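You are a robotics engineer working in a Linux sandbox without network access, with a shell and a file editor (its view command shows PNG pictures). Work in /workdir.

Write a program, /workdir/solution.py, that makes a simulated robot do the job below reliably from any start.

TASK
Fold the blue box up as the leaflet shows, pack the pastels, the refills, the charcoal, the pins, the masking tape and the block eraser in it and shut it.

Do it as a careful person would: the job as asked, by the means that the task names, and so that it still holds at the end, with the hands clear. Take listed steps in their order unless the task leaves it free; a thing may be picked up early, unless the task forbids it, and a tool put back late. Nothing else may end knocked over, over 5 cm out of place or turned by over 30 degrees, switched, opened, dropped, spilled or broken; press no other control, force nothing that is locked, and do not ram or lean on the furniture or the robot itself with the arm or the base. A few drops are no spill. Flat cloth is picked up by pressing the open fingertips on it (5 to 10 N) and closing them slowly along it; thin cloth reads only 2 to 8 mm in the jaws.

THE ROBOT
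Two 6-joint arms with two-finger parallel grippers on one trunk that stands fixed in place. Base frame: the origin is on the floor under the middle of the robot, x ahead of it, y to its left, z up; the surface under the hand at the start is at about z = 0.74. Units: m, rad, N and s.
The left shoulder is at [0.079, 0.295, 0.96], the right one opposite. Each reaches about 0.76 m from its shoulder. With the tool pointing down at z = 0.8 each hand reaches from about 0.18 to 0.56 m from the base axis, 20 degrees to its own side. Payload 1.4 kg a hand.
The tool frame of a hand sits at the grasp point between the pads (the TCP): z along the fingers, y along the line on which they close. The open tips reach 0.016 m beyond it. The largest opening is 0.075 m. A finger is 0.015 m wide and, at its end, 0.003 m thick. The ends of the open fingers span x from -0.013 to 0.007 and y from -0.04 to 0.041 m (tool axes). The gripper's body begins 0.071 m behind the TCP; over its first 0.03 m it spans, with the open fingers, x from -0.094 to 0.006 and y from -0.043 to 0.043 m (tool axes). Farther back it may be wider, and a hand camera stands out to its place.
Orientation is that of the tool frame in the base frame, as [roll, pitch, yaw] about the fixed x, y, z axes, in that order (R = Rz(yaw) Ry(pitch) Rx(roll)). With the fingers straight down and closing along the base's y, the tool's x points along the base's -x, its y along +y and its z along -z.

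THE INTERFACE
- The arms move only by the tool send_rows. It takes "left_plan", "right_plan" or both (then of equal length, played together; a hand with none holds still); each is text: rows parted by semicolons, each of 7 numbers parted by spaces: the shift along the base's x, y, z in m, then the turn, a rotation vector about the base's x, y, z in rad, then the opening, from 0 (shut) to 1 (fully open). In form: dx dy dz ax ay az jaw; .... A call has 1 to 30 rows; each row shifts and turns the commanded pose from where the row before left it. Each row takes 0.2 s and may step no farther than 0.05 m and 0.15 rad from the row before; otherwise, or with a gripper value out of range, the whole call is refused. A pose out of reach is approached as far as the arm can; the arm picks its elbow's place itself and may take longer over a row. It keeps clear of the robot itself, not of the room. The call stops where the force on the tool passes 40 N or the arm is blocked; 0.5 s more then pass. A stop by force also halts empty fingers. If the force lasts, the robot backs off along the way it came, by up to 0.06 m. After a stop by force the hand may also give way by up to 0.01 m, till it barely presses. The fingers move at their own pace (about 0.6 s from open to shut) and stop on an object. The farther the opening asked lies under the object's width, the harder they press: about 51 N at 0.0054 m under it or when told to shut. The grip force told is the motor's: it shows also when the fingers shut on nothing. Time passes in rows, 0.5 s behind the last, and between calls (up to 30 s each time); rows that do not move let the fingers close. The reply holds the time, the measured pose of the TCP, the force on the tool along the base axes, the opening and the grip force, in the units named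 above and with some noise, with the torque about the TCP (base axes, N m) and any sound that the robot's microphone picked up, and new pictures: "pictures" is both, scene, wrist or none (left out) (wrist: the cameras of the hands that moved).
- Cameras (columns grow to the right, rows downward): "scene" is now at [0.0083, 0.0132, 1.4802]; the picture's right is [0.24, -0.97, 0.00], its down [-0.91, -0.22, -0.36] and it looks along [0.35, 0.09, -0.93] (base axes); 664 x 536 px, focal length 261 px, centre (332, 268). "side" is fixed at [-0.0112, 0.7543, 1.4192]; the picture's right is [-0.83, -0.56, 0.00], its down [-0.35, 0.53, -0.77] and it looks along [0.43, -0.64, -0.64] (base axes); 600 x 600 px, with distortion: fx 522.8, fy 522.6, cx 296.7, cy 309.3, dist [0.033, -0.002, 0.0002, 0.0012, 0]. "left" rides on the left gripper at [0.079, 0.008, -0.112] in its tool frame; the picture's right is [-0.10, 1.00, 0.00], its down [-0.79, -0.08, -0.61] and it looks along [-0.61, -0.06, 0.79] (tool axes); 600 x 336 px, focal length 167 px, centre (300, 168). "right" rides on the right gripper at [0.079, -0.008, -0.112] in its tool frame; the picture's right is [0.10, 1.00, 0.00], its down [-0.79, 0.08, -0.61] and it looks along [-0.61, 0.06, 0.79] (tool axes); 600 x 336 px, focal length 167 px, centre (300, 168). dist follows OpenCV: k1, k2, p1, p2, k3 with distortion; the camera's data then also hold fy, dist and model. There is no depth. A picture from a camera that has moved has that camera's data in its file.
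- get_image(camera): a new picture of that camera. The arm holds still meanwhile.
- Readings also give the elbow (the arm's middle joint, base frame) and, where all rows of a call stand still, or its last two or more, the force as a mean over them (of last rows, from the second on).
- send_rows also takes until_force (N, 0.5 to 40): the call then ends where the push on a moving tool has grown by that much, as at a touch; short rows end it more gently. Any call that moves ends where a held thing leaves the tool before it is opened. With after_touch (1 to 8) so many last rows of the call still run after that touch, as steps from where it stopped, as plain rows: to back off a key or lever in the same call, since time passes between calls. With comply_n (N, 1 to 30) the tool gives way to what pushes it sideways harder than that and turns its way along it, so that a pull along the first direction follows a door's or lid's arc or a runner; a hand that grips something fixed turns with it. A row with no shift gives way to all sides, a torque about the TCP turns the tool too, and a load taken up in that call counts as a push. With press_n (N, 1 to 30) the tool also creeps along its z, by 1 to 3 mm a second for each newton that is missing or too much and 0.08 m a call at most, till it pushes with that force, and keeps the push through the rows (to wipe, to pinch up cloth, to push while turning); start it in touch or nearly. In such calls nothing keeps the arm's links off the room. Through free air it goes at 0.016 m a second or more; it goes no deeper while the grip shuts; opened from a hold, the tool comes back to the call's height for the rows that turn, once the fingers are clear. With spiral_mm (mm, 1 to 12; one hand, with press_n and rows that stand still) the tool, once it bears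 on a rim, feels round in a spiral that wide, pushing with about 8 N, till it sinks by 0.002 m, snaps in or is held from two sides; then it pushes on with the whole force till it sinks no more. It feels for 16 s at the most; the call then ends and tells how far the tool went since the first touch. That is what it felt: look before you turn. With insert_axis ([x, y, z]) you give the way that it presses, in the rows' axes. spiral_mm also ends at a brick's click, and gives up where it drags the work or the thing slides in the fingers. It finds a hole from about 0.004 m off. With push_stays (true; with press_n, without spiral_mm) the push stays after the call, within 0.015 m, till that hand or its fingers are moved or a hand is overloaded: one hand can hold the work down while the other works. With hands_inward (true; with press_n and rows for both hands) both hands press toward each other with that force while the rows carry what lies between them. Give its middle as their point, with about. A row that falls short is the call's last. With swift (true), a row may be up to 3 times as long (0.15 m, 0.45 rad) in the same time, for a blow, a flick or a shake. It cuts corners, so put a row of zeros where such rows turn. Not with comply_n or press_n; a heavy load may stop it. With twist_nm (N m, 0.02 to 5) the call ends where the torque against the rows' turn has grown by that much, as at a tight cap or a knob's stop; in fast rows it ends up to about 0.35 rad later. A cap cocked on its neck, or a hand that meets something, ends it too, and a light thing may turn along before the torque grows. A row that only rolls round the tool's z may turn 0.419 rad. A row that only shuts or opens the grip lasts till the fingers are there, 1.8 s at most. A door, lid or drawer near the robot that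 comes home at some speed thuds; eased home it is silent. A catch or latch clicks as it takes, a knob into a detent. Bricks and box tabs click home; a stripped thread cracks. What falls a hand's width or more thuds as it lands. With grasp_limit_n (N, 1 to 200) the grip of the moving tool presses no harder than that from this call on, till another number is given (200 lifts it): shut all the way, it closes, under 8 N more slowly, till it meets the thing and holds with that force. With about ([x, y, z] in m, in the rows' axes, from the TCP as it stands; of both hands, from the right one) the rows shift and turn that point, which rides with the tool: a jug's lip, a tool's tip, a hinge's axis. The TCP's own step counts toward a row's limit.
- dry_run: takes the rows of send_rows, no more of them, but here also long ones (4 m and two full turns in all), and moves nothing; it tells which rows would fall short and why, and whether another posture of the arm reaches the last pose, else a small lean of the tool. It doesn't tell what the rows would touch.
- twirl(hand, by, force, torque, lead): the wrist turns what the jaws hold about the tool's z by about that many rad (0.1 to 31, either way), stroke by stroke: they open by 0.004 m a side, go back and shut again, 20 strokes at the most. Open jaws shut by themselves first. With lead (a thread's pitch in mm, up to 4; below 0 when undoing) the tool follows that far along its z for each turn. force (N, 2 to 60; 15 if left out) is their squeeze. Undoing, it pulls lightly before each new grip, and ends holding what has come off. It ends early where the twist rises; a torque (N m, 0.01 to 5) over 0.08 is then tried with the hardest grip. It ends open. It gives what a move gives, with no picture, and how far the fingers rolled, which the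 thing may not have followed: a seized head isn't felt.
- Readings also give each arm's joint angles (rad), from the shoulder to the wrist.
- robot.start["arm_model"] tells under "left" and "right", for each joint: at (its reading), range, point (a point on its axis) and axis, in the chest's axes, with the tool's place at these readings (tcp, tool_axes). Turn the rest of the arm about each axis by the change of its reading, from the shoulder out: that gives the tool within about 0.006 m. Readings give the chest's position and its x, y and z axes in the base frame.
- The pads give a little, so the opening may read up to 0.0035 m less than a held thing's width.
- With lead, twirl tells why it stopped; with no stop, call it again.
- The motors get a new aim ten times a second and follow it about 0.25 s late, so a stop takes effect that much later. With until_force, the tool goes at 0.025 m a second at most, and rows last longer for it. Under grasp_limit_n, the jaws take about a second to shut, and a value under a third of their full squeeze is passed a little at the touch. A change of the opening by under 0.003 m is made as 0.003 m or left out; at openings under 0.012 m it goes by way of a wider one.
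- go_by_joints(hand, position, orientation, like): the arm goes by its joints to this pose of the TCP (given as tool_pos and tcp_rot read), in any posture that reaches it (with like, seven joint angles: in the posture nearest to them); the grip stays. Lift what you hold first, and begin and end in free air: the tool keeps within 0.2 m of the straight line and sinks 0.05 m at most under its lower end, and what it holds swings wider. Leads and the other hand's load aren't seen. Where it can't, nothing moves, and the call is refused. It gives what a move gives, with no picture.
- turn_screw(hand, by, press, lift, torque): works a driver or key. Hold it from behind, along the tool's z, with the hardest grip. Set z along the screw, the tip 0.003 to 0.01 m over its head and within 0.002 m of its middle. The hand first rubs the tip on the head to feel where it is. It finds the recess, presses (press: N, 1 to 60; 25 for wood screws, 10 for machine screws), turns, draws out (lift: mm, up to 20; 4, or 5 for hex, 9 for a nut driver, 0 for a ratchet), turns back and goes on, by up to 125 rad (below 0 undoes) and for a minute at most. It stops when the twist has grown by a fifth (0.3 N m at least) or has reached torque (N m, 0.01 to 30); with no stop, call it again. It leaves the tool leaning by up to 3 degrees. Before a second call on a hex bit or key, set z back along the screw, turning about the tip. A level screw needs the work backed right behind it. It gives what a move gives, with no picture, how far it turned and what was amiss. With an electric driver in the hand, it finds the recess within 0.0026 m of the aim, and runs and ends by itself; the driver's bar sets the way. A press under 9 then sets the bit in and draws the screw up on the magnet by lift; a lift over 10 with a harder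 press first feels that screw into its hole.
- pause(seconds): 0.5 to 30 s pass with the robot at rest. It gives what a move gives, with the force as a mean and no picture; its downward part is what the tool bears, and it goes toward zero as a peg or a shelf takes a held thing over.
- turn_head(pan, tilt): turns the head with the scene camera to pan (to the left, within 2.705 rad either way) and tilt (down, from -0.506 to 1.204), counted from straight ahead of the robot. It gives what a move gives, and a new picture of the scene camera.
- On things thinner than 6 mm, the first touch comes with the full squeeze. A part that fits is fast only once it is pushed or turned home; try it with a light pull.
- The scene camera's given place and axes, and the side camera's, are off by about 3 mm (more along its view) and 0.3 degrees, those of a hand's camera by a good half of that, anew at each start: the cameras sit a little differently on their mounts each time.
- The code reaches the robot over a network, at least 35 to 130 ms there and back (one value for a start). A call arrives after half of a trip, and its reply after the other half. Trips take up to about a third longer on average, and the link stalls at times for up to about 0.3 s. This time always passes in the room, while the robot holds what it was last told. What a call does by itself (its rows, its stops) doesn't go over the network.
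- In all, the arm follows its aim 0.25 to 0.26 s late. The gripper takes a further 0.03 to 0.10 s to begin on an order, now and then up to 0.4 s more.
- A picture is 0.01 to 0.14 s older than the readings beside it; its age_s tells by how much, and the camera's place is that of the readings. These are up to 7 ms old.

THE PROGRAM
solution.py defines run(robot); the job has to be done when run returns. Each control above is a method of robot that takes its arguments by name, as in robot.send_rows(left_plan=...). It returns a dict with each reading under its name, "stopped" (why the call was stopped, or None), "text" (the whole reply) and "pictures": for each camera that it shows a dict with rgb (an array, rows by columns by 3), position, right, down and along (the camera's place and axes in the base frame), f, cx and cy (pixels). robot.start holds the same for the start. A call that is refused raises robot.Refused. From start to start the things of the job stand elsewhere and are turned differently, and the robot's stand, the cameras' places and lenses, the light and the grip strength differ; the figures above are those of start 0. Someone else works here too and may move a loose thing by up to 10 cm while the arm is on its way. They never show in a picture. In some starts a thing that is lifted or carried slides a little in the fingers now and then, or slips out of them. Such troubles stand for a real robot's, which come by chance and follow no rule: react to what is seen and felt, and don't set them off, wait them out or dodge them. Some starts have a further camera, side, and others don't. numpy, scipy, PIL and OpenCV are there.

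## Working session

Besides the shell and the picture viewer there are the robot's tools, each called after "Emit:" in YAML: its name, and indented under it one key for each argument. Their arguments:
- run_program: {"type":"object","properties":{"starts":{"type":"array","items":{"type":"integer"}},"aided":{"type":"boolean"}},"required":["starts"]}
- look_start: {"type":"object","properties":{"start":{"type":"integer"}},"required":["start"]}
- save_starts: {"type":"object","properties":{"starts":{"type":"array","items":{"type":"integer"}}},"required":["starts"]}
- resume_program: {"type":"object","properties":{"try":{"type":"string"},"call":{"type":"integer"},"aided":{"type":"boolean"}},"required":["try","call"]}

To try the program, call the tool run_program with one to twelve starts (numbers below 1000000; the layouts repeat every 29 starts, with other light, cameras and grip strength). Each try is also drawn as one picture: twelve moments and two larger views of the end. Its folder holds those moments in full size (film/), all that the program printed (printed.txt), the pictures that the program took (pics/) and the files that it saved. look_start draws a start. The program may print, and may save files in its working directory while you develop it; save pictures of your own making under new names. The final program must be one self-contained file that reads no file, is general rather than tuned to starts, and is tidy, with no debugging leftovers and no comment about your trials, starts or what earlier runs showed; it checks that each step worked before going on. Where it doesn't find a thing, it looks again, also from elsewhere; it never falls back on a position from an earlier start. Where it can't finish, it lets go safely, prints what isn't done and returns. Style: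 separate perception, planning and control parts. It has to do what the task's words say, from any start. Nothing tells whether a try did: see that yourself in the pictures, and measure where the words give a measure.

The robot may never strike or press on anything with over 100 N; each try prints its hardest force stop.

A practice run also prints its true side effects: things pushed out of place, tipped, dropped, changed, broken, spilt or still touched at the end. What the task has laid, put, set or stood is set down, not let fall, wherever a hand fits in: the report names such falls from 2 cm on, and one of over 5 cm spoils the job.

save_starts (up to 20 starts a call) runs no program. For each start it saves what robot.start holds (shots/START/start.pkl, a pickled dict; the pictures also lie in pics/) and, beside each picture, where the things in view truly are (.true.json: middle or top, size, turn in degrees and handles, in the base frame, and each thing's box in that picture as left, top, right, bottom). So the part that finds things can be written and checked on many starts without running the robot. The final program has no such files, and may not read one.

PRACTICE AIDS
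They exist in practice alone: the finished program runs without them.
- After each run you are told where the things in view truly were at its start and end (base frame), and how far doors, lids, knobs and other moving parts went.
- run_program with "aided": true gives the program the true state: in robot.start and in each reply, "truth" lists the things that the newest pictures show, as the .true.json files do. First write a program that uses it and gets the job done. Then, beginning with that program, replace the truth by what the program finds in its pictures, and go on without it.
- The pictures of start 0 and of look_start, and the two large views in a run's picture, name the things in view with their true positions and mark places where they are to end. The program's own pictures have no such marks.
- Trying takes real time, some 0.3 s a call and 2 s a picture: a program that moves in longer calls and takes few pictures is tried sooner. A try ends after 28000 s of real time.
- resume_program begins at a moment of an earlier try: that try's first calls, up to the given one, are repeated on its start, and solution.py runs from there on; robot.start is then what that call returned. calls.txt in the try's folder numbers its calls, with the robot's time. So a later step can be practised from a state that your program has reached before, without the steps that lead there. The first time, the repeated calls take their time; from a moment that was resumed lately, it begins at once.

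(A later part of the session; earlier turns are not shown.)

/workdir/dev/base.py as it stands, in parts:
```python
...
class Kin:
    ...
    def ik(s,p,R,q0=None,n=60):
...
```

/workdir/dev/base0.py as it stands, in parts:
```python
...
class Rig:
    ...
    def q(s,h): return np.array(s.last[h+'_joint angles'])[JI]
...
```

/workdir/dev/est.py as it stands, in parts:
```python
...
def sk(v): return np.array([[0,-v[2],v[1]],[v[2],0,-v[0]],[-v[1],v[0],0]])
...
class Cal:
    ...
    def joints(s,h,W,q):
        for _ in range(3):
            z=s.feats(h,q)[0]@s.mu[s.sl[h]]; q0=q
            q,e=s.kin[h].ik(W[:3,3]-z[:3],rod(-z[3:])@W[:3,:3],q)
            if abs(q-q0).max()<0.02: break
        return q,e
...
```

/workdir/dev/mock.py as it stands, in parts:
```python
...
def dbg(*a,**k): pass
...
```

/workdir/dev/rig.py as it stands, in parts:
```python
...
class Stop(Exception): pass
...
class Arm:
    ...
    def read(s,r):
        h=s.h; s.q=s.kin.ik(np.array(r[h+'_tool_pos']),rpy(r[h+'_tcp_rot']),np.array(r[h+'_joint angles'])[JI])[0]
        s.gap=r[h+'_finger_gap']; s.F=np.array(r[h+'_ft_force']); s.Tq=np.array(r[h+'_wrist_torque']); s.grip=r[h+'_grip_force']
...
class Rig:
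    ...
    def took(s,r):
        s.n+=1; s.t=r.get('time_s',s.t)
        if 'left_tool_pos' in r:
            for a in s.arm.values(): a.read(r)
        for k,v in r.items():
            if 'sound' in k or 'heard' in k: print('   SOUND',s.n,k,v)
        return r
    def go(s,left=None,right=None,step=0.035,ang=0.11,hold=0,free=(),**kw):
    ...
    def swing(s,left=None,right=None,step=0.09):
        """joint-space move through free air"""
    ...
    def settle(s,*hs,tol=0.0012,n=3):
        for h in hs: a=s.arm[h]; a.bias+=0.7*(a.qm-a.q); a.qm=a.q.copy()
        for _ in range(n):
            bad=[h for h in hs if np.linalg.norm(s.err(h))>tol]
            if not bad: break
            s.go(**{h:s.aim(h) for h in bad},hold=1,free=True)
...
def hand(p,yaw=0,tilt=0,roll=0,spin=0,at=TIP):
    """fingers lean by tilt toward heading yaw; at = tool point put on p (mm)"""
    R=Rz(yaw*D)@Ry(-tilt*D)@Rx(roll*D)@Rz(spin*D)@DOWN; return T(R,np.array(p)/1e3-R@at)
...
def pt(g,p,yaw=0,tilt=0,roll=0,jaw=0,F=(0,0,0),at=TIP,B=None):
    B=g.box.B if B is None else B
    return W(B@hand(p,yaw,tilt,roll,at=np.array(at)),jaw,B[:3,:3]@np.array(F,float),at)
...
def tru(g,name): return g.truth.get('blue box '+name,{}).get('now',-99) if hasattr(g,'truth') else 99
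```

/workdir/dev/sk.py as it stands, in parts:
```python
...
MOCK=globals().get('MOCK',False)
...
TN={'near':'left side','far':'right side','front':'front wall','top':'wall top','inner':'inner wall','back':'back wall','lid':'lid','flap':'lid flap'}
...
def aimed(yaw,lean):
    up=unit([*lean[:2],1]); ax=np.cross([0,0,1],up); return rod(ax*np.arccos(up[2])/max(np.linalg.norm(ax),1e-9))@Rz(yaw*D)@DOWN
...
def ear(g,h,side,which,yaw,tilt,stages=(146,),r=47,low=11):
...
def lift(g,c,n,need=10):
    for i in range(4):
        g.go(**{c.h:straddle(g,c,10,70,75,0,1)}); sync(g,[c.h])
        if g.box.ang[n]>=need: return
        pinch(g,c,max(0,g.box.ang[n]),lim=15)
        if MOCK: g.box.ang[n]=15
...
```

```bash
cd /workdir && cat dev/sk.py dev/e21.py
```

```text
class Crease:
    """hinge point (mm, box frame), heading of the panel when flat, its length, the hand and its heading"""
    def __init__(s,name,p,out,L,h,yaw,tilt=0,width=143): s.name=name; s.tilt=tilt; s.width=width; s.p=np.array([*p,0.]); s.e=np.array([np.cos(out*D),np.sin(out*D),0]); s.L=L; s.h=h; s.yaw=yaw; s.k=np.sign(np.sin((out-yaw)*D))
def straddle(g,c,d,z,gap,roll,jaw,press=0,share=0):
    at=np.array([0,-c.k*(gap/2+3*(roll>0))/1e3,0.0165]); w=pt(g,c.p-c.e*(d+3*(roll>0)*np.cos(roll*D))+[0,0,z],c.yaw,0,c.k*roll,jaw,(0,0,-press),at)
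    w.at=at+[0,c.k*gap*share/1e3,0]; return w
def inner(g,c):
    p=where(g,c.h,[0,-c.k*g.arm[c.h].gap/2,0.0165]); return -(p-c.p)@c.e,p[2]
def stroke(g,c,th,top):
    h=c.h; go=lambda w,**k:g.go(**{h:w},**k); reach=c.L*np.cos(th*D); d=min(18,74-8-reach); gap=min(75,d+reach+9)
    go([straddle(g,c,d,12,gap,-2,gap/75),straddle(g,c,d,7,gap,-2,gap/75)],hold=1,grasp_limit_n=200); g.settle(h,n=2)
    go(straddle(g,c,d,2.8,gap,-2,gap/75,20,0.3),step=0.004)
    go(straddle(g,c,d,2.8,d+reach,-2,0,20,0.3),hold=4,grasp_limit_n=12); dbg(g,'pinch',[h],[h])
    if not MOCK: d,z=inner(g,c); gap=g.arm[h].gap*1e3
    else: z=2.8; gap=d+reach
    up=c.L*np.sin(th*D); path=[]
    for roll in np.arange(2,top+1,4):
        a=roll*D+np.arcsin(min((up+d*np.sin(roll*D))/c.L,0.75)); gap=d*np.cos(roll*D)+c.L*np.cos(a-roll*D)
        path.append(straddle(g,c,d,z,gap,roll,0,18))
    go(path,ang=0.08); dbg(g,'rolled',[h],[h])
    gap=g.arm[h].gap*1e3
    if not MOCK and gap<8: return True
    go(straddle(g,c,d,z+4,75,top,1),hold=2,grasp_limit_n=200); go(straddle(g,c,18,14,75,0,1)); dbg(g,'rest',[],[h])
MOCK=globals().get('MOCK',False)
def hold(g,h,p,F=14,tilt=20,yaw=None,first=True):
    yaw=azim(g,h,[*p,0]) if yaw is None else yaw; P=lambda z,F=0:pt(g,[*p,z],yaw,tilt,0,0.2,(0,0,-F),CO)
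    (g.swing if first else g.go)(**{h:P(80)}); g.go(**{h:P(10)},hold=1); g.settle(h,n=1); g.go(**{h:P(2.8,F)},step=0.004); g.held=[h,P(2.8,F)]
def unhold(g,h,dz=80):
    w=W(g.aim(h),g.arm[h].jaw); g.go(**{h:[w.but((0,0,8)),w.but((0,0,dz))]})
TN={'near':'left side','far':'right side','front':'front wall','top':'wall top','inner':'inner wall','back':'back wall','lid':'lid','flap':'lid flap'}
for _n,_m in(('near','left'),('far','right')): TN.update({_n+'_fear':_m+' front ear',_n+'_bear':_m+' back ear',_n+'_wing':_m+' lid wing'})
def sync(g,cams,tag='cal',move=0.005):
    if MOCK: return
    g.shoot(['scene'])
    for n,m in TN.items():
        t=g.truth.get('blue box '+m)
        if t: g.box.ang[n]=t['now']
    g.see(cams,tag,move=move,reaches=(10,5,2))
def pinch(g,c,th=0,top=44,n=9,P=20,lim=12,d=7,share=0.45):
    h=c.h; go=lambda w,**k:g.go(**{h:w},**k); reach=c.L*np.cos(th*D); gap=min(75,d+reach+6); r0=-3.2
    go([straddle(g,c,d,14,gap,r0,gap/75),straddle(g,c,d,7,gap,r0,gap/75)],hold=1); g.settle(h,n=2)
    go(straddle(g,c,d,2.8,gap,r0,gap/75,P,share),step=0.004)
    w=straddle(g,c,d-1,2.8,gap-7,r0,0,P,share); g.arm[h].jaw=0; go(w,hold=4,grasp_limit_n=lim); dbg(g,'pinch',[h],[h])
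    g0=g.arm[h].gap*1e3 if not MOCK else d+reach
    if not MOCK: d,z=inner(g,c)
    go([straddle(g,c,d,2.8,g0,top*i/n,0,P-3) for i in range(n+1)],ang=0.14); dbg(g,'rolled',[h],[h])
    g.arm[h].jaw=1; go([straddle(g,c,d,6,g0+20,top,1),straddle(g,c,d,6,g0+20,top,1),straddle(g,c,15,14,75,0,1)],grasp_limit_n=200); dbg(g,'rest',[],[h])
def pad(g,c,x,z,jaw=0.5,F=(0,0,0),roll=0):
    return pt(g,c.p+c.e*x+[0,0,z],c.yaw,c.tilt,c.k*roll,jaw,F,[0.006*(c.tilt>0),c.k*jaw*0.0375,0.0165])
def arc(g,c,th,jaw=1):
    a=th*D; r=c.L-13; bias=np.interp(th,[0,20,90,150],[0,4,5,0])
    if th<=90: return pad(g,c,c.L*np.cos(a)+1.4*np.sin(a)-bias,max(1.5,1.4+c.L*np.sin(a)-13),jaw)
    return pad(g,c,r*np.cos(a)+1.4*np.sin(a)-bias,1.4+r*np.sin(a)-1.4*np.cos(a),jaw)
def reenter(robot,path,n):
    g=resume(robot,path); g.n=n
    for a in g.arm.values(): a.read(robot.start); a.rebase(); a.jaw=min(1,a.gap/0.075)
    return g
KC=2.0
def moment(width,th,rest): return KC*width*(th-max(rest,0.5*th-5))*D
def both(g,h,ws,**k):
    o,w=g.held; return g.go(**{h:ws,o:[w.but(F=w.F-x.F*[1,1,0]*0.8) for x in ws]},**k)
def sweep(g,c,th0,N=5,stages=(160,),jaw=0.6,wait=0):
    h=c.h; go=lambda w,**k:g.go(**{h:w},**k); x0=c.L*np.cos(th0*D); z0=c.L*np.sin(th0*D); ov=min(11,z0+0.5); r=c.L-11
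    def A(th,f=1):
        a=th*D; M=moment(c.width,th,th0)*f; o=np.interp(th,[40,70],[ov,11])
        if th<=90: return pad(g,c,c.L*np.cos(a)+1.4*np.sin(a),1.4+c.L*np.sin(a)-o,jaw,-c.e*max(N*f,M/c.L/max(np.sin(a),0.6)))
        return pad(g,c,r*np.cos(a)+1.4*np.sin(a),1.4+r*np.sin(a)-1.4*np.cos(a),jaw,M/r*(-c.e*np.sin(a)+[0,0,np.cos(a)]))
    z=1.4+z0-ov; go([pad(g,c,x0+14,max(z+25,60),jaw),pad(g,c,x0+14,z+3,jaw)],hold=1); g.settle(h,n=1); both(g,h,[pad(g,c,x0+8,z,jaw),A(th0)],hold=1); t=th0
    for b in stages:
        both(g,h,[A(x) for x in np.r_[np.arange(t+6,50,6),np.linspace(max(52,t),b,10)]]); t=b
        if wait and not MOCK:
            for w in range(0,wait,30): g.took(g.r.pause(seconds=min(30,wait-w)))
            dbg(g,'held',[h],[h])
    both(g,h,[A(x,max(0,(x-90)/(t-89))) for x in np.arange(t,89,-22)]+[pad(g,c,20,60,jaw)]); dbg(g,'end',[],[h])
def aimed(yaw,lean):
    up=unit([*lean[:2],1]); ax=np.cross([0,0,1],up); return rod(ax*np.arccos(up[2])/max(np.linalg.norm(ax),1e-9))@Rz(yaw*D)@DOWN
def section(t): return np.array([[x,y,-t] for x in(-7.5-0.45*t,7.5) for y in(-3-0.28*t,3+0.28*t)])
def ear(g,h,side,which,yaw,tilt,stages=(146,),r=47,low=11):
    name=side+'_'+which; s=-1 if side=='near' else 1; w,v0=(-1,-70.8) if which=='fear' else (1,70.5); a0=g.box.ang[name]; wall=g.box.ang[side]; r=r if w<0 else r-4
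    def A(a,f=1,back=0,up=0):
        M=moment(42,max(a,a0),a0)*f; F=frames({side:wall+4*f*max(0,np.cos(a*D)),name:a})[name]; n=-F[:3,2]; flat=unit(n*[1,1,0])
        R=aimed(yaw,-np.tan(tilt*D)*np.array([np.cos(yaw*D),np.sin(yaw*D)])+[0.42*flat[0],0])
        p=app(F,np.array([s*(96.4+low),v0+w*r,0])/1e3)*1e3; p[2]=max(12,p[2]-4)
        p=p+flat*(back-(np.r_[section(0),section((46-p[2])/-R[2,2])]@R.T@n).min())+[0,0,up]
        return W(g.box.B@T(R,p/1e3-R@TIP),0,g.box.B[:3,:3]@(-flat*M/r))
    g.go(**{h:A(a0,0,12,55)}); g.go(**{h:A(a0,0,12)},hold=1); g.settle(h,n=1); t=a0
    for b in stages:
        both(g,h,[A(x) for x in np.linspace(t,b,int(np.ceil((b-t)/14))+1)],hold=20*(b>130)); dbg(g,'ear%d'%b,[h],[h]); t=b
    both(g,h,[A(x,max(0,(x-90)/(t-90))) for x in np.linspace(t,85,4)]+[A(85,0,5),A(85,0,5,55)]); dbg(g,'end',[],[h])
    if not MOCK and tru(g,TN[name])<60 and tru(g,TN[name])!=-99: raise Stop('ear')
def lift(g,c,n,need=10):
    for i in range(4):
        g.go(**{c.h:straddle(g,c,10,70,75,0,1)}); sync(g,[c.h])
        if g.box.ang[n]>=need: return
        pinch(g,c,max(0,g.box.ang[n]),lim=15)
        if MOCK: g.box.ang[n]=15
def strip(a,name,r):
    """point (v,z) on the outer face of a front panel, r from its crease"""
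    return app(frames(dict(zip(('front','top','inner'),a)))[name],[0,(PANELS[name][1][1]-r)/1e3,0])[1:]*1e3
def two(g,u,tilt,L,gap,rho,F): return pt(g,[u,*L],0,tilt,rho,gap/75,[0,*F],[0,gap/2e3,0.0165])
def roll_over(g,h='right',u=0,tilt=10,stages=(3,6,8,10,13)):
    a0=np.array([g.box.ang[n] for n in('front','top','inner')]); P=[]
    def under(a,rho,depth,F):
        e=strip(a,'inner',44.7); d=min(depth,(e[1]-3)/np.sin((97-rho)*D)); return two(g,u,tilt,e+d*np.array([np.cos((97-rho)*D),-np.sin((97-rho)*D)])+[-2,-2],0,rho,F)
    def span(a,r1,F):
        L=strip(a,'inner',27); Tr=strip(a,'front',r1); d=L-Tr; return two(g,u,tilt,L,np.hypot(*d),np.arctan2(d[1],d[0])/D,F)
    w=under(a0,38,18,(0,0)); Bv=g.box.B[:3,1]
    g.swing(**{h:w.but(-Bv*15+[0,0,60])}); g.go(**{h:w.but(-Bv*15+[0,0,2])},hold=1); g.settle(h,n=1)
    P=[w,under((a0+[15,15,22])/2,38,18,(3,0)),under([15,15,22],40,18,(3,1)),two(g,u,tilt,strip([27,19,22],'inner',27)+[-2,0],0,42,(3,1)),two(g,u,tilt,strip([40,23,22],'inner',27)+[-2,0],12,45,(4,0)),
       two(g,u,tilt,strip([52,33,28],'inner',27)+[-2,0],30,48,(4,0)),two(g,u,tilt,strip([54,45,38],'inner',27),35,52,(4,-2)),span([56,55,50],35,(5,-3)),span([75,58,52],33,(7,-3)),span([90,60,55],30,(9,-4)),
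       span([90,68,63],26,(10,-4)),span([90,76,71],22,(10,-3)),span([90,85,82],20,(10,-2)),two(g,u,tilt,strip([90,90,90],'inner',27),9.5,0,(10,0)).but(jaw=0)]
    i=0
    for j in stages:
        both(g,h,P[i:j+1],step=0.012); dbg(g,'roll%d'%j,[h],[h,'scene']); i=j+1
    both(g,h,[P[-1].but(jaw=0.5,F=(0,0,0))]*2+[P[-1].but((0,0,70),jaw=0.5,F=(0,0,0))]); dbg(g,'end',[],[h,'scene'])
MOCK=globals().get('MOCK',False)
def run(robot):
    if MOCK: g=begin(robot); drag(g,boxT(0.375,g.box.B[1,3],0)); g.box.ang.update(near=83,far=83); hold(g,'left',(0,52),23,38,-70)
    else: g=resume(robot,'/workdir/runs/031_start5/state_walls.pkl')
    def did(**k):
        if MOCK: g.box.ang.update(k)
    try:
        ear(g,'right','far','fear',80,20,(40,146)); ear(g,'right','near','fear',90,20,(40,146)); did(far_fear=87,near_fear=87)
        unhold(g,'left'); g.go(left=pt(g,[0,160,100],-60,20,0,0)); hold(g,'right',(0,-45),20,32,70,first=False); sync(g,['left'])
        ear(g,'left','far','bear',-70,30); ear(g,'left','near','bear',-90,20); did(far_bear=87,near_bear=87)
        unhold(g,'right'); g.swing(left=PARK['left']); g.mark('ears')
        lift(g,Crease('inner wall',(0,-127.9),-90,44.7,'right',0),'inner'); hold(g,'left',(0,35),23,30,-70); sync(g,['right'],'inner'); g.mark('inner')
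        roll_over(g); g.mark('front')
    except Stop as e: print('Stop',str(e)[:80])
    finally: g.save()
```

```bash
cd /workdir && cat dev/vis.py dev/est.py
```

```text
TABLE=0.740
CARD=0.0028
def _sym(half): return half+[(-u,v) for u,v in half[::-1]]
def _panels():
    P={'base':(None,None,None,_sym([(96.4,-74.1),(96.4,74.1)])),
       'front':('base',(0,-74.1),(-1,0),_sym([(97.8,-121.2),(97.8,-74.1)])),
       'top':('front',(0,-121.2),(-1,0),_sym([(93.6,-127.9),(93.6,-121.2)])),
       'inner':('top',(0,-127.9),(-1,0),_sym([(36,-172.6),(37.5,-175.4),(68.5,-175.4),(70,-172.6),(90.5,-172.6),(93.6,-127.9)])),
       'back':('base',(0,74.1),(1,0),_sym([(96.4,74.1),(96.4,122)])),
       'lid':('back',(0,121.2),(1,0),_sym([(92.5,121.2),(92.5,259.2)])),
       'flap':('lid',(0,259.2),(1,0),_sym([(87,259.2),(75,297.5)]))}
    for n,s in(('near',-1),('far',1)):
        m=lambda pts:[(s*u,v) for u,v in pts][::s]
        P[n]=('base',(s*96.4,0),(0,-s),m([(96.4,-71.5),(143.4,-71.5),(143.4,71.5),(96.4,71.5)]))
        P[n+'_fear']=(n,(0,-70.8),(-1,0),m([(99.6,-130),(131,-130),(141.5,-110.5),(141.5,-70.8),(99.6,-70.8)]))
        P[n+'_bear']=(n,(0,70.5),(1,0),m([(99.6,70.5),(141.5,70.5),(141.5,105),(131,125),(99.6,125)]))
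        P[n+'_wing']=('lid',(s*92,0),(0,-s),m([(92,127),(98.5,128),(105,132),(112,139),(121,151.5),(131,169),(131,237),(92,252)]))
    return P
PANELS=_panels()
NAMES=[n for n in PANELS if n!='base']
def T(R=np.eye(3),p=(0,0,0)):
    M=np.eye(4); M[:3,:3]=R; M[:3,3]=p; return M
def app(M,P): return np.asarray(P)@M[:3,:3].T+M[:3,3]
def inv(M): return T(M[:3,:3].T,-M[:3,:3].T@M[:3,3])
def rod(v): return cv2.Rodrigues(np.asarray(v,float))[0]
def frames(ang):
    F={'base':np.eye(4)}
    for n in NAMES:
        par,h,a,_=PANELS[n]; h=np.array([h[0]/1e3,h[1]/1e3,CARD/2]); R=rod(np.array([a[0],a[1],0.])*ang.get(n,0)*D)
        F[n]=F[par]@T(R,h-R@h)
    return F
def boxT(x,y,yaw): return T(Rz(yaw),(x,y,TABLE))
def camT(c): 
    R=np.array([c['right'],c['down'],c['along']],float).T
    U,_,Vt=np.linalg.svd(R); return T(U@Vt,c['position'])
def pix(c,Q):
    z=np.maximum(Q[...,2],1e-3); x=Q[...,0]/z; y=Q[...,1]/z
    if 'dist' in c:
        k1,k2,p1,p2,k3=c['dist']; r2=np.minimum(x*x+y*y,2); s=1+k1*r2+k2*r2*r2
        x,y=x*s+2*p1*x*y+p2*(r2+2*x*x),y*s+p1*(r2+2*y*y)+2*p2*x*y
    return np.stack([c['f']*x+c['cx']-.5,c.get('fy',c['f'])*y+c['cy']-.5],-1)
def _samples():
    S={}
    for n,(_,_,_,poly) in PANELS.items():
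        poly=np.array(poly,float)/1e3; pts=[];dirs=[]
        for a,b in zip(poly,np.roll(poly,-1,0)):
            L=np.linalg.norm(b-a); k=int(L/0.004)
            for t in (np.arange(k)+.5)/max(k,1):
                for z in(0,CARD): pts.append([*(a+t*(b-a)),z]); dirs.append([*(b-a)/L,0])
        S[n]=(np.array(pts),np.array(dirs))
    return S
SAMPLES=_samples()
def clipz(Q,z0=0.01):
    out=[]
    for a,b in zip(Q,np.roll(Q,-1,0)):
        if a[2]>=z0: out.append(a)
        if (a[2]>=z0)!=(b[2]>=z0): out.append(a+(b-a)*(z0-a[2])/(b[2]-a[2]))
    return np.array(out)
def silhouette(c,M,F,sc=3):
    H,W=c['rgb'].shape[:2]; m=np.zeros((H*sc,W*sc),np.uint8)
    for n,(_,_,_,poly) in PANELS.items():
        P=np.array(poly)/1e3; A=app(M@F[n],np.c_[P,0*P[:,0]]); B=app(M@F[n],np.c_[P,0*P[:,0]+CARD])
        faces=[A,B]+[np.array([A[i-1],A[i],B[i],B[i-1]]) for i in range(len(P))]
        for Q in faces:
            if Q[:,2].min()<0.01: Q=clipz(Q)
            if len(Q)>2: cv2.fillPoly(m,[np.round(((pix(c,Q)+.5)*sc-.5)*16).astype(np.int32)],255,shift=4)
    return m
def look(m,p,sc=3):
    q=np.round((p+.5)*sc-.5).astype(int)
    return m[np.clip(q[...,1],0,m.shape[0]-1),np.clip(q[...,0],0,m.shape[1]-1)]>0
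def outline(c,M,F):
    """silhouette samples: panel index, local point, pixel, outward normal"""
    H,W=c['rgb'].shape[:2]; m=silhouette(c,M,F); out=[]
    for i,n in enumerate(PANELS):
        P,Dn=SAMPLES[n]; Q=app(M@F[n],P); p=pix(c,Q); t=pix(c,app(M@F[n],P+Dn*1e-3))-p
        t/=np.linalg.norm(t,axis=1)[:,None]+1e-9; nr=np.c_[t[:,1],-t[:,0]]
        nr[look(m,p+nr*1.5)]*=-1
        ok=(Q[:,2]>0.03)&(p[:,0]>4)&(p[:,0]<W-5)&(p[:,1]>4)&(p[:,1]<H-5)
        ok&=~look(m,p+nr*0.6)&~look(m,p+nr*2)&~look(m,p+nr*3.5)&look(m,p-nr*1.5)&look(m,p-nr*3)
        pr=p.reshape(-1,2,2); d=((pr[:,0]-pr[:,1])*nr[0::2]).sum(1)
        both=ok[0::2]&ok[1::2]; ok[0::2]&=~(both&(d<0)); ok[1::2]&=~(both&(d>=0))
        out.append(np.c_[np.full(ok.sum(),i),P[ok],p[ok],nr[ok]])
    o=np.vstack(out); return o[:,0].astype(int),o[:,1:4],o[:,4:6],o[:,6:8]
def maps(c):
    if '_maps' not in c:
        f=c['rgb'].astype(np.float32); s=cv2.GaussianBlur(f,(0,0),0.8)
        c['_maps']=((s[...,2]-s[...,0])/(s.sum(2)+25),cv2.GaussianBlur(f[...,0]*.6+f[...,1]*.4,(0,0),0.5))
    return c['_maps']
def edges(c,p,nr,reach):
    blue,lum=maps(c); ts=np.arange(-reach-4,reach+4.01,0.5); g=(p[:,None]+ts[None,:,None]*nr[:,None]).astype(np.float32)
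    b=cv2.remap(blue,g[...,0],g[...,1],cv2.INTER_LINEAR,borderMode=cv2.BORDER_REPLICATE); l=cv2.remap(lum,g[...,0],g[...,1],cv2.INTER_LINEAR,borderMode=cv2.BORDER_REPLICATE)
    k=np.arange(8,len(ts)-8); bi=(b[:,k-5]+b[:,k-7])/2; bo=(b[:,k+5]+b[:,k+7])/2; li=(l[:,k-4]+l[:,k-6])/2; lo=(l[:,k+4]+l[:,k+6])/2
    gr=(l[:,k+1]-l[:,k-1])/(lo+10)
    good=(bi>0.13)&(bo<0.11)&(bi-bo>0.09)&(lo>1.25*li)
    sc=np.where(good,gr*np.exp(-0.5*(ts[k]/(reach*0.9))**2),0); j=sc.argmax(1); r=np.arange(len(p)); ok=sc[r,j]>0.04; j=k[j]
    w=j[:,None]+np.arange(-3,4); gg=np.maximum(l[r[:,None],w+1]-l[r[:,None],w-1],0)**2
    return (gg*ts[w]).sum(1)/(gg.sum(1)+1e-9),ok
def fit_cam(c,M,ang={},reaches=(25,15,8,4,2.5),prior=(0.02,0.1)):
    """M: box frame -> camera frame"""
    F=frames(ang); FF=np.array([F[n] for n in PANELS]); x=np.zeros(6); c0=np.array([0,0,0.13])
    def MM(x): R=rod(x[3:]); return T(R,c0-R@c0+x[:3])@M
    for re in reaches:
        i,P,p,nr=outline(c,MM(x),F)
        if len(p)<10: return MM(x),0,9,None
        d,ok=edges(c,p,nr,re); Pb=np.einsum('nij,nj->ni',FF[i,:3,:3],P)+FF[i,:3,3]
        Pb,tg,nr=Pb[ok],(p+d[:,None]*nr)[ok],nr[ok]
        res=lambda x:np.r_[((pix(c,app(MM(x),Pb))-tg)*nr).sum(1),x[:3]/prior[0],x[3:]/prior[1]]
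        s=least_squares(res,x,loss='cauchy',f_scale=max(re/5,0.5),x_scale=[.01]*3+[.05]*3,max_nfev=15); x=s.x
    r=s.fun[:-6]; cov=np.linalg.inv(s.jac.T@s.jac+1e-9*np.eye(6))
    return MM(x),int((abs(r)<1).sum()),float(np.sqrt(np.mean(np.minimum(r*r,1)))) if len(r) else 9,cov
def draw(c,M,ang={},sc=2,extra=()):
    im=cv2.resize((255*(c['rgb'][...,::-1]/255.)**0.7).astype(np.uint8),None,fx=sc,fy=sc,interpolation=cv2.INTER_CUBIC); F=frames(ang)
    for n,(_,_,_,poly) in PANELS.items():
        P=np.array(poly)/1e3; Q=clipz(app(M@F[n],np.c_[P,0*P[:,0]+CARD]))
        if len(Q)>2: cv2.polylines(im,[np.round(((pix(c,Q)+.5)*sc-.5)*16).astype(np.int32)],True,(0,255,255),1,cv2.LINE_AA,4)
    for Q in extra:
        for q in pix(c,np.atleast_2d(Q)): cv2.circle(im,tuple(int(a) for a in (q+.5)*sc),2,(0,0,255),-1)
    return im
HANDS=('left','right')
def sk(v): return np.array([[0,-v[2],v[1]],[v[2],0,-v[0]],[-v[1],v[0],0]])
def tw(R,o,p):
    M=np.zeros((6,6)); M[:3,:3]=M[3:,3:]=R; M[:3,3:]=-sk(p-o)@R; return M
def twistT(z,o): R=rod(z[3:]); return T(R,o+z[:3]-R@o)
MASS=np.array([1.47,0.98,0.47,0.4,0.7])
class Cal:
    """Gaussian belief on how hands and cameras deviate from their readings."""
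    SD=np.r_[[7,7,7,35,25,45],[1.2]*12,[0.6]*6,[2]*6,[6,6,2.5],[8,11,8],[1.0]*3,[2.5]*3]*1e-3
    MU=np.r_[[0]*18,[0,.5,.2,.2,.1,0],[0,.8,0,2.8,2.5,0],[0,0,0],[0,-15,0],[0]*6]*1e-3
    NH=len(SD)
    def __init__(s,kin):
        s.kin=kin; n=s.NH
        s.sl={'left':slice(0,n),'right':slice(n,2*n),'scene':slice(2*n,2*n+6),'side':slice(2*n+6,2*n+12)}
        cam=[.003,.003,.005,.005,.005,.005]
        s.mu=np.r_[s.MU,s.MU,np.zeros(12)]; s.P=np.diag(np.r_[s.SD,s.SD,cam,cam]**2)
    def feats(s,h,q,camera=False):
        p,R,P,A=s.kin[h].fk(q,True); J=np.vstack([np.cross(A,p-P).T,A.T])
        com=np.array([(P[1]+P[2])/2,(P[2]+P[3])/2,P[3],P[5],p+R@[-0.044,0,-0.09]])
        g=np.array([0]+[np.cross(MASS[j-1:]@(com[j-1:]-P[j]),[0,0,-9.81])@A[j] for j in range(1,6)])
        mount=tw(R,p+R@[0.079,0,-0.112],p)*camera
        return np.c_[J,J*np.sin(2*q),J*np.cos(2*q),J*g,J*np.tanh(g/0.1),np.eye(6)[:,:3],tw(np.eye(3),P[0],p)[:,3:],mount],J
    def true(s,h,q):
        p,R=s.kin[h].fk(q); z=s.feats(h,q)[0]@s.mu[s.sl[h]]
        return T(rod(z[3:])@R,p+z[:3])
    def joints(s,h,W,q):
        for _ in range(3):
            z=s.feats(h,q)[0]@s.mu[s.sl[h]]; q0=q
            q,e=s.kin[h].ik(W[:3,3]-z[:3],rod(-z[3:])@W[:3,:3],q)
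            if abs(q-q0).max()<0.02: break
        return q,e
    def view(s,name,c,q=None,loose=1):
        Phi=np.zeros((6,len(s.mu)))
        if name in HANDS:
            Phi[:,s.sl[name]],J=s.feats(name,q,True); o=s.kin[name].fk(q)[0]
            N=(J@J.T*0.0016**2+np.diag([1e-4]*3+[1.2e-3]*3)**2)*loose**2
        else: Phi[:,s.sl[name]]=np.eye(6); o=np.array(c['position']); N=np.eye(6)*1e-9
        return dict(name=name,c=c,Phi=Phi,N=N,o=o,C0=camT(c),C=twistT(Phi@s.mu,o)@camT(c))
    def prior(s,views):
        Phi=np.vstack([v['Phi'] for v in views]); S=Phi@s.P@Phi.T
        for k,v in enumerate(views): S[6*k:6*k+6,6*k:6*k+6]+=v['N']
        return Phi,Phi@s.mu,S
    def update(s,views,z,Sz):
        Phi,m,S=s.prior(views); G=s.P@Phi.T@np.linalg.inv(S)
        s.mu=s.mu+G@(z-m); s.P=s.P-G@(S-Sz)@G.T
PAN=list(PANELS)
def _anc(n): return [] if n=='base' else [n]+_anc(PANELS[n][0])
ANC=np.array([[m in _anc(n) for m in NAMES] for n in PAN])
class Box:
    def __init__(s,x,y,yaw): s.B=boxT(x,y,yaw); s.ang={n:0. for n in NAMES}
    def yaw(s): return np.arctan2(s.B[1,0],s.B[0,0])
    def text(s): return 'box %.1f %.1f %.1f '%(s.B[0,3]*1e3,s.B[1,3]*1e3,s.yaw()/D)+' '.join('%s=%.0f'%kv for kv in s.ang.items() if abs(kv[1])>=1)
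def fit_box(cal,views,box,move=0.01,free={},reaches=(12,6,3,2),learn=True,tilt=1e-4):
    Phi,m,S=cal.prior(views); nz=len(m); n=nz+6+len(NAMES)
    sd=np.r_[move,move,tilt*0.1+1e-4,tilt,tilt,move*6,[free.get(k,0.3)*D for k in NAMES]]
    H0=np.zeros((n,n)); H0[:nz,:nz]=np.linalg.inv(S); H0[nz:,nz:]=np.diag(sd**-2)
    x0=np.r_[m,np.zeros(6),[box.ang[k]*D for k in NAMES]]; x=x0.copy(); B0=boxT(*box.B[:2,3],box.yaw())
    def state(x):
        B=twistT(x[nz:nz+6],B0[:3,3])@B0; ang=dict(zip(NAMES,x[nz+6:]/D)); F=frames(ang)
        return B,ang,F,[twistT(x[6*k:6*k+6],v['o'])@v['C0'] for k,v in enumerate(views)]
    for re in reaches:
        B,ang,F,Cs=state(x); M=[]
        for v,C in zip(views,Cs):
            r=re if v['name'] in HANDS else max(re*0.5,2)
            i,P,p,nr=outline(v['c'],inv(C)@B,F)
            d,ok=edges(v['c'],p,nr,r) if len(p) else (np.zeros(0),np.zeros(0,bool))
            M.append((i[ok],P[ok],(p+d[:,None]*nr)[ok],nr[ok],max(r/5,0.5))); v['all']=len(p)
        for it in range(5):
            B,ang,F,Cs=state(x); FF=np.array([B@F[k] for k in PAN]); H=H0.copy(); gr=H0@(x0-x)
            hp=np.array([app(B@F[k],[PANELS[k][1][0]/1e3,PANELS[k][1][1]/1e3,CARD/2]) for k in NAMES])
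            ha=np.array([(B@F[k])[:3,:3]@[*PANELS[k][2],0] for k in NAMES])
            for k,(v,C,(i,P,tg,nr,fs)) in enumerate(zip(views,Cs,M)):
                X=np.einsum('nij,nj->ni',FF[i,:3,:3],P)+FF[i,:3,3]; Q=app(inv(C),X)
                r=((tg-pix(v['c'],Q))*nr).sum(1); f=v['c']['f']/Q[:,2]
                G=np.c_[nr*f[:,None],-f*(nr*Q[:,:2]).sum(1)/Q[:,2]]@C[:3,:3].T
                J=np.zeros((len(r),n)); J[:,6*k:6*k+6]=-np.c_[G,np.cross(X-v['o']-x[6*k:6*k+3],G)]
                J[:,nz:nz+6]=np.c_[G,np.cross(X-B[:3,3],G)]
                J[:,nz+6:]=np.einsum('nkj,nj->nk',np.cross(ha,X[:,None]-hp),G)*ANC[i]
                w=1/(1+(r/fs)**2)/0.45**2; H+=J.T@(J*w[:,None]); gr+=J.T@(w*r)
                v['n']=int((abs(r)<0.8).sum()); v['m']=len(r); v['C']=C
            x=x+np.linalg.solve(H,gr)
    box.B,box.ang,_,Cs=state(x); cov=np.linalg.inv(H); box.sd=dict(zip(NAMES,np.sqrt(np.diag(cov))[nz+6:]/D))
    for v,C in zip(views,Cs): v['C']=C
    if learn: cal.update(views,x[:nz],cov[:nz,:nz])
    return x
def topview(c,C,xs,ys,z):
    X,Y=np.meshgrid(xs,ys,indexing='ij'); Q=app(inv(C),np.stack([X,Y,0*X+z],-1)); return pix(c,Q).astype(np.float32)
def find_blank(v):
    res=0.004; xs=np.arange(-0.1,1.0,res); ys=np.arange(-0.8,0.8,res); g=topview(v['c'],v['C'],xs,ys,TABLE)
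    b=(cv2.remap(maps(v['c'])[0],g[...,0],g[...,1],cv2.INTER_LINEAR)>0.13).astype(np.float32); best=(-9,); r=90
    for yaw in np.arange(-90,91,3)*D:
        t=np.zeros((2*r+1,2*r+1),np.uint8)
        for _,_,_,poly in PANELS.values():
            P=(np.array(poly)/1e3@Rz(yaw)[:2,:2].T)/res+r; cv2.fillPoly(t,[np.round(P[:,::-1]*16).astype(np.int32)],1,shift=4)
        t=(2.*t-cv2.dilate(t,np.ones((9,9),np.uint8))).astype(np.float32)
        sc=cv2.matchTemplate(b,t,cv2.TM_CCORR)/(t>0).sum(); i,j=np.unravel_index(sc.argmax(),sc.shape)
        if sc[i,j]>best[0]: best=(sc[i,j],xs[i+r],ys[j+r],yaw)
    return best
```

```bash
cd /workdir && cat dev/off.py dev/mock.py dev/view.py dev/mk.sh; ls runs | tail -5; ls start0/pics
```

```text
import json,glob,sys
for f in('base','vis','est','rig'): exec(open(f'/workdir/dev/{f}.py').read())
def start(n): return pickle.load(open(f'/workdir/shots/{n}/start.pkl','rb'))
def truth(n):
    o={}
    for f in glob.glob(f'/workdir/shots/{n}/pics/*.true.json'):
        j=json.load(open(f)); j=j if isinstance(j,list) else next(v for v in j.values() if isinstance(v,list))
        for t in j: o[t['name']]=t
    return o
st=start(0); KIN={h:Kin(st['arm_model'][h],st['chest position'],st['chest axes']) for h in HANDS}
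def feas(h,G):
    k=KIN[h]; q,e=k.ik(G[:3,3],G[:3,:3],k.seed(G),40)
    return e<5e-4 and q[2]>0.55 and (np.minimum(q-k.rng[:,0],k.rng[:,1]-q)>0.03).all()
_th=np.load('/workdir/tmp/sph.npy'); _S=_th[:52].reshape(13,4); _NJ=np.array([[0,0,1,0,0,0],[0,0,0,1,0,0],[0,0,.33,.67,0,0],[0,0,.67,.33,0,0],[0,0,0,0,1,0],[0,0,0,.5,.5,0]])
def balls(h,G,jaw):
    k=KIN[h]; q,e=k.ik(G[:3,3],G[:3,:3],k.seed(G),40); P=k.fk(q,True)[2]; L=_S[:,:3].copy(); L[:4,1]+=37.5*jaw*np.array([1,-1,1,-1])
    marg=min(np.minimum(q-k.rng[:,0],k.rng[:,1]-q).min(),q[2]-0.55) if e<5e-4 else -9
    return np.r_[app(G,L/1e3),_NJ@P]*1e3,np.r_[_S[:,3],_th[52:58]],marg
def clear(L,R):
    """(arm-arm mm, body mm left/right, joint margins)"""
    A,r,ml=balls('left',*L); B,_,mr=balls('right',*R)
    body=lambda C:(np.linalg.norm(np.maximum(np.c_[C[:,0]-170,C[:,2]-868],0),axis=1)-r).min()
    return (np.linalg.norm(A[:,None]-B,axis=2)-r-r[:,None]).min(),body(A),body(B),ml,mr
# mock.py exp.py starts... : runs the plan with ideal arms, prints tight spots
exec(open('/workdir/dev/off.py').read())
import io,contextlib
PLAY=np.zeros(6); KP=KP*1e9; MOCK=True
def _grid(x,y,z): return np.array(np.meshgrid(x,y,z)).reshape(3,-1).T/1e3
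HULL=np.r_[_grid(np.linspace(-94,6,5),np.linspace(-43,43,4),[-71,-101]),_grid([60,98],[-22,22],[-100,-135]),_grid([-79,-44,-9],[-35,0,35],[-130,-165])]
def hull_gap(G,box):
    P=app(inv(box.B)@G,HULL); F=frames(box.ang); best=(P[:,2].min()*1e3,'table')
    for n,(_,_,_,poly) in PANELS.items():
        Q=app(inv(F[n]),P)*1e3; lo=np.min(poly,0); hi=np.max(poly,0)
        d=np.linalg.norm(np.maximum(np.c_[lo-Q[:,:2],-Q[:,2]],np.c_[Q[:,:2]-hi,Q[:,2]-2.8]).clip(0),axis=1).min(); best=min(best,(d,n))
    return best
def balls_q(h,q,jaw):
    k=KIN[h]; p,R,P,_=k.fk(q,True); L=_S[:,:3].copy(); L[:4,1]+=37.5*jaw*np.array([1,-1,1,-1])
    m=np.minimum(q-k.rng[:,0],k.rng[:,1]-q); m[2]=q[2]-0.55
    return np.r_[app(T(R,p),L/1e3),_NJ@P]*1e3,np.r_[_S[:,3],_th[52:58]],(m.min(),'j%d'%m.argmin()),T(R,p)
_row=Arm.row
def row(s,qd,jaw,load=np.zeros(6)): s.tr=getattr(s,'tr',[])+[(qd,jaw)]; return _row(s,qd,jaw,load)
Arm.row=row
def send(s,rows,hold=0,free=(),**kw):
    import traceback
    s.n+=1; n=max(len(r) for r in rows.values()); s.t+=0.2*(n+hold)+0.6
    fr=[f for f in traceback.extract_stack() if f.filename=='EXP']; loc='%s:%d'%(fr[-1].name,fr[-1].lineno) if fr else 'lib'
    for i in range(n):
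        X={h:balls_q(h,*(s.arm[h].tr[i] if h in rows else (s.arm[h].q,s.arm[h].jaw))) for h in HANDS}; A,r=X['left'][:2]; B=X['right'][0]
        def note(k,v,lim,extra=''):
            if v<lim and v<TIGHT.get((loc,k),(9e9,))[0]: TIGHT[loc,k]=(v,extra)
        note('arms',(np.linalg.norm(A[:,None]-B,axis=2)-r-r[:,None]).min(),18)
        for h in rows:
            C=X[h][0]; note('body '+h[0],(np.linalg.norm(np.maximum(np.c_[C[:,0]-170,C[:,2]-868],0),axis=1)-r).min(),12); note('joint '+h[0],X[h][2][0]*100,4,X[h][2][1])
            if s.box: d,nm=hull_gap(X[h][3],s.box); note('hull '+h[0],d,6,nm)
    for h in rows: a=s.arm[h]; a.q=a.qd.copy(); a.gap=a.jaw*0.075; a.tr=[]
    return True
Rig.send=send; Rig.see=lambda s,*a,**k:[]; Rig.mark=Rig.save=Rig.took=lambda *a,**k:None
def dbg(*a,**k): pass
class Fake:
    def __getattr__(s,k): return lambda *a,**k:{}
def begin(robot):
    g=Rig(robot); g.cal.mu[:]=0; g.swing(**{h:(PARK[h],1) for h in HANDS}); b=truth(robot.n)['blue box']; g.box=Box(*b['centre'][:2],b['yaw']*D); G[0]=g; return g
exec(compile('\n'.join(open(f).read() for f in sys.argv[1].split(',')),'EXP','exec'))
G=[0]
for n in map(int,sys.argv[2:]):
    TIGHT={}; r=Fake(); r.start=start(n); r.n=n; err=''
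    with contextlib.redirect_stdout(io.StringIO()):
        try: run(r)
        except RuntimeError as e:
            import traceback; err=' FAIL %s @%s'%(e,['%s:%d'%(f.name,f.lineno) for f in traceback.extract_tb(e.__traceback__) if f.filename=='EXP'])
    print(n,'y%.0f t%.0f'%(truth(n)['blue box']['centre'][1]*1e3,G[0].t),'; '.join('%s %s %.0f%s'%(*k,v[0],v[1] and ' '+v[1]) for k,v in TIGHT.items()),err)
# view.py run cols scale sel...   (shows logged views cropped about the box)
import sys,os,glob
for f in('base','vis','est'): exec(open(f'/workdir/dev/{f}.py').read())
run=sorted(glob.glob('/workdir/runs/*'+sys.argv[1]+'*'))[-1]; cols=int(sys.argv[2]); size=int(sys.argv[3]); cams=sys.argv[4].split(','); sel=sys.argv[5:]
L=pickle.load(open(run+'/log.pkl','rb')); ims=[]
def want(r):
    if not sel: return True
    for s in sel:
        if s[0].isdigit():
            a,b=(s.split('-')+[s])[:2]
            if int(a)<=r['n']<=int(b): return True
        elif r['tag'].startswith(s): return True
for r in L:
    if not want(r): continue
    for v in r['V']:
        if v['name'] not in cams: continue
        c=v['c']; M=inv(v['C'])@r['B']; sc=3
        im=draw(c,M,r['ang'],sc) if os.environ.get('O') else cv2.resize((255*(c['rgb'][...,::-1]/255.)**0.65).astype(np.uint8),None,fx=sc,fy=sc,interpolation=cv2.INTER_CUBIC)
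        if v['name'] in HANDS: im=im[0:240*sc,120*sc:480*sc] if not os.environ.get('F') else im[:300*sc,75*sc:525*sc]
        else:
            ctr=np.array(eval(os.environ.get('C','0,30,30')))/1e3; Q=app(M,ctr); p=pix(c,Q); w=float(os.environ.get('W',0.22))*c['f']/Q[2]
            im=cv2.getRectSubPix(im,(int(2*w*sc),int(w*sc*4/3)),tuple(map(float,p*sc)))
        im=cv2.resize(im,(size,size*2//3),interpolation=cv2.INTER_AREA if im.shape[1]>size else cv2.INTER_CUBIC)
        cv2.putText(im,'%d %s'%(r['n'],r['tag']),(3,14),0,0.5,(0,0,255),1,cv2.LINE_AA); ims.append(im)
while len(ims)%cols: ims.append(0*ims[0])
cv2.imwrite('/workdir/tmp/a.png',np.vstack([np.hstack(ims[i:i+cols]) for i in range(0,len(ims),cols)])); print(run,len(ims))
cd /workdir; cat dev/base.py dev/vis.py dev/est.py dev/rig.py "$@" > solution.py; python3 -m py_compile solution.py
027_start5
028_start5
029_start5
030_start5
031_start5
000_left.json
000_left.png
000_right.json
000_right.png
000_scene.json
000_scene.png
000_side.json
000_side.png
```

View /workdir/start0/pics/000_side.png

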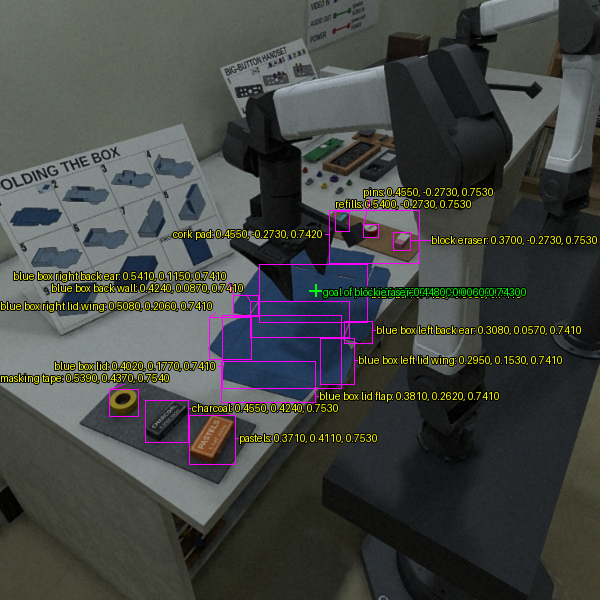

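```bash
cd /workdir && ls tmp | head -50; ls runs/031_start5; cat runs/031_start5/printed.txt | tail -40
```

```text
a.png
b.png
cal.pkl
cal.py
cal2.py
cal3.py
cal4.py
cal5.py
geo.py
guard.pkl
lag.py
lag2.py
rect.png
sph.npy
t1.py
t2.py
t3.py
t4.py
t5.py
t6.py
calls.txt
film
film.png
log.pkl
pics
printed.txt
solution.py
state_ears.pkl
state_inner.pkl
state_walls.pkl
MARK walls call 128 t 152
#134 ear146 |r 95,-65,36.5 F1,-13,6 g0.0/43 |box 373,-104,743 y0 t1 right_front_ear=25 back_wall=2 right_side=104 front_wall=-5 right_back_ear=-5 left_back_ear=-4 wall_top=2 left_side=83
#136 end |box 373,-105,741 y0 t0 right_front_ear=9 left_back_ear=-4 right_back_ear=-5 left_side=83 wall_top=1 right_side=83
#142 ear146 |r -86,-39,30.8 F2,1,-2 g0.0/44 |box 373,-106,741 y0 t0 left_side=108 left_back_ear=-4 right_back_ear=-5 right_side=83
#144 end |box 375,-107,741 y0 t0 left_front_ear=1 left_back_ear=-4 right_back_ear=-5 left_side=83 right_side=83
#152 fears box 376.9 -102.8 0.6 near=83 near_fear=1 near_bear=-3 far=83 far_fear=9 far_bear=-5 l137/258
#158 ear146 |l 77,38,35.9 F-5,6,1 g0.0/41 |box 374,-105,741 y0 t0 right_back_ear=147 right_side=73 left_side=83 left_front_ear=1 inner_wall=1
#160 end |box 374,-105,741 y0 t0 right_back_ear=84 left_side=83 left_front_ear=1 inner_wall=1 right_front_ear=9
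#166 ear146 |l -95,53,27.5 F-9,11,3 g0.0/40 |box 375,-105,742 y0 t0 left_back_ear=11 front_wall=1 left_side=104 left_front_ear=1 back_wall=-1 right_front_ear=9
#168 end |box 380,-103,741 y-2 t0 left_back_ear=2 left_side=83 right_front_ear=9
MARK ears call 170 t 223
#179 pinch |r 2,-124,1.1 2,-174,-1.1 F-3,-1,15 g50.4/12 |box 379,-106,742 y-2 t0 right_front_ear=9 right_side=73 left_side=83
#181 rolled |r 1,-124,2.4 1,-157,32.9 F-2,-6,12 g44.8/5 |box 379,-106,742 y-2 t0 inner_wall=39 wall_top=12 right_front_ear=10 right_side=71 left_side=83 right_back_ear=84
#183 rest |box 379,-101,742 y-2 t0 inner_wall=14 right_front_ear=10 right_side=71 left_side=83
#192 inner box 384.6 -98.8 -1.9 inner=14 near=84 near_bear=2 far=71 far_fear=10 far_bear=84 r126/220
MARK inner call 192 t 247
#197 roll3 |r -1,-141,46.3 F2,-6,-7 g0.0/38 |box 379,-101,743 y-2 t2 inner_wall=48 wall_top=16 back_wall=2 front_wall=2 right_back_ear=84 left_side=83 left_back_ear=2
#200 roll6 |r 16,-114,38.4 23,-139,17.3 F-2,-29,14 g33.9/0 |box 387,-85,741 y4 t0 inner_wall=66 wall_top=12 front_wall=2 right_back_ear=84 left_side=83 left_back_ear=2
#203 roll8 |r 24,-97,35.8 29,-128,25.7 F2,-30,11 g33.0/0 |box 389,-73,741 y6 t0 inner_wall=71 wall_top=11 front_wall=2 right_back_ear=84 left_side=83 left_back_ear=2
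   STOP 204 stopped in row 3 (left hand): the force on the tool passed its limit at 40 N (the readings []
Traceback (most recent call last):
  File "solution.py", line 549, in run
    roll_over(g); g.mark('front')
    ~~~~~~~~~^^^
  File "solution.py", line 532, in roll_over
    both(g,h,P[i:j+1],step=0.012); dbg(g,'roll%d'%j,[h],[h,'scene']); i=j+1
    ~~~~^^^^^^^^^^^^^^^^^^^^^^^^^
  File "solution.py", line 484, in both
    o,w=g.held; return g.go(**{h:ws,o:[w.but(F=w.F-x.F*[1,1,0]*0.8) for x in ws]},**k)
                       ~~~~^^^^^^^^^^^^^^^^^^^^^^^^^^^^^^^^^^^^^^^^^^^^^^^^^^^^^^^^^^^
  File "solution.py", line 310, in go
    return s.send(rows,hold,free,**kw)
           ~~~~~~^^^^^^^^^^^^^^^^^^^^^
  File "solution.py", line 323, in send
    raise Stop(r['stopped'] or short)
<run_path>.Stop: stopped in row 3 (left hand): the force on the tool passed its limit at 40 N (the readings are from after the stop); the commanded pose is now the measured one
```

```bash
cd /workdir && python3 - <<'EOF'
s=open('dev/sk.py').read()
a=s.index('def aimed('); b=s.index('def lift(')
new='''def ear(g,h,side,which,stages=(146,),tip=16):
    name=side+'_'+which; s=-1 if side=='near' else 1; w,v0=(-1,-70.8) if which=='fear' else (1,70.5); a0=g.box.ang[name]; r=42 if s>0 else 37
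    def A(a,jaw,z=tip,at=None):
        psi=w*(90+s*a); e=w*(90+s*(a if at is None else at))*D
        return pt(g,[s*96.4+r*np.cos(e),v0+r*np.sin(e),z],psi+180*(s>0),jaw=jaw)
    ok=lambda w:(lambda q,e:e<1e-3 and abs(q[5])<2.0)(*g.cal.joints(h,w.G,g.kin[h].seed(w.G)))
    a1=next(a for a in np.arange(max(a0,0),60,4) if ok(A(a,0,at=a0)) and ok(A(a,0))); j=0.45
    g.swing(**{h:A(a1,j,75,a0)}); g.go(**{h:A(a1,j,55,a0)},hold=1); g.settle(h,n=1); g.go(**{h:A(a1,j,at=a0)},hold=1); g.settle(h,n=1)
    g.arm[h].jaw=0; g.go(**{h:A(a1,0)},hold=4,grasp_limit_n=25); dbg(g,'grip',[h],[h]); t=a1
    for b in stages:
        g.go(**{h:[A(x,0) for x in np.linspace(t,b,int(np.ceil((b-t)/6))+1)[1:]]}); t=b
        if b>130 and not MOCK: g.took(g.r.pause(seconds=4))
        dbg(g,'ear%d'%b,[h],[h])
    g.go(**{h:[A(x,0) for x in np.linspace(t,88,11)[1:]]}); g.arm[h].jaw=0.3; g.go(**{h:[A(88,0.3)]*3+[A(88,0.3,75)]},grasp_limit_n=200); dbg(g,'end',[],[h])
    if not MOCK and tru(g,TN[name])<60 and tru(g,TN[name])!=-99: raise Stop('ear')
'''
open('dev/sk.py','w').write(s[:a]+new+s[b:])
s=open('dev/e21.py').read()
s=s.replace("ear(g,'right','far','fear',80,20,(40,146)); ear(g,'right','near','fear',90,20,(40,146))","ear(g,'right','far','fear',(60,146)); ear(g,'right','near','fear',(60,146))").replace("ear(g,'left','far','bear',-70,30); ear(g,'left','near','bear',-90,20)","ear(g,'left','far','bear'); ear(g,'left','near','bear')")
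open('dev/e21.py','w').write(s)
EOF
python3 dev/mock.py dev/sk.py,dev/e21.py 5
```

```text
5 y-107 t62 ear:85 arms -19; ear:88 arms -10  FAIL IK short swing left 0.0089 [ 0.6863  1.4612  0.0349  1.5359  1.5708 -0.8849] @['run:125', 'ear:82']
```

```bash
cd /workdir && python3 -c "
import numpy as np; np.set_printoptions(precision=0,suppress=True)
t=np.load('tmp/sph.npy'); print(t[:52].reshape(13,4),t[52:])
exec(open('dev/off.py').read()); import time
k=KIN['left']; print(k.pt,k.ax,k.at,k.rng,k.p,k.R,sep='\n')
G=hand([400,100,760],-30,20); t0=time.time()
for i in range(100): k.ik(G[:3,3],G[:3,:3],k.seed(G),40)
print((time.time()-t0)*10,'ms')"
```

```text
[[  -7.  -23.   -5.   13.]
 [   1.    6.    2.    6.]
 [  -4.    7.  -51.    8.]
 [  -5.   15.  -26.   14.]
 [ -78.   56.  -61.   -1.]
 [ -76.  -56.  -71.    3.]
 [  -5.   38.  -72.    8.]
 [  -6.  -44.  -60.   11.]
 [ -63.    4.  -93.   26.]
 [ -40.   -7. -135.   32.]
 [  80.    6. -119.    7.]
 [  29.   -5. -121.    8.]
 [ -52.    5. -184.   36.]] [ 53.  50.  39.  44.  47.  50. 170. 868.]
[[0.06   0.3    0.9191]
 [0.0793 0.2947 0.96  ]
 [0.1328 0.2803 1.2181]
 [0.3751 0.2146 1.1943]
 [0.4138 0.2042 1.1206]
 [0.3759 0.2144 1.085 ]]
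[[ 0.      0.     -1.    ]
 [ 0.2615  0.9652  0.    ]
 [ 0.2615  0.9652  0.    ]
 [ 0.2615  0.9652  0.    ]
 [ 0.9652 -0.2615  0.0069]
 [-0.0061  0.0042  1.    ]]
[0.2651 0.2115 1.6938 1.2292 1.5683 0.2567]
[[-2.5831  3.0194]
 [-1.5359  2.0595]
 [ 0.0349  3.0543]
 [-1.5359  1.5359]
 [ 0.0349  3.1067]
 [-2.0595  2.0595]]
[0.3327 0.2141 0.9537]
[[-0.9999  0.008   0.0061]
 [ 0.008   1.     -0.0042]
 [-0.0061 -0.0041 -1.    ]]
0.6652736663818359 ms
```

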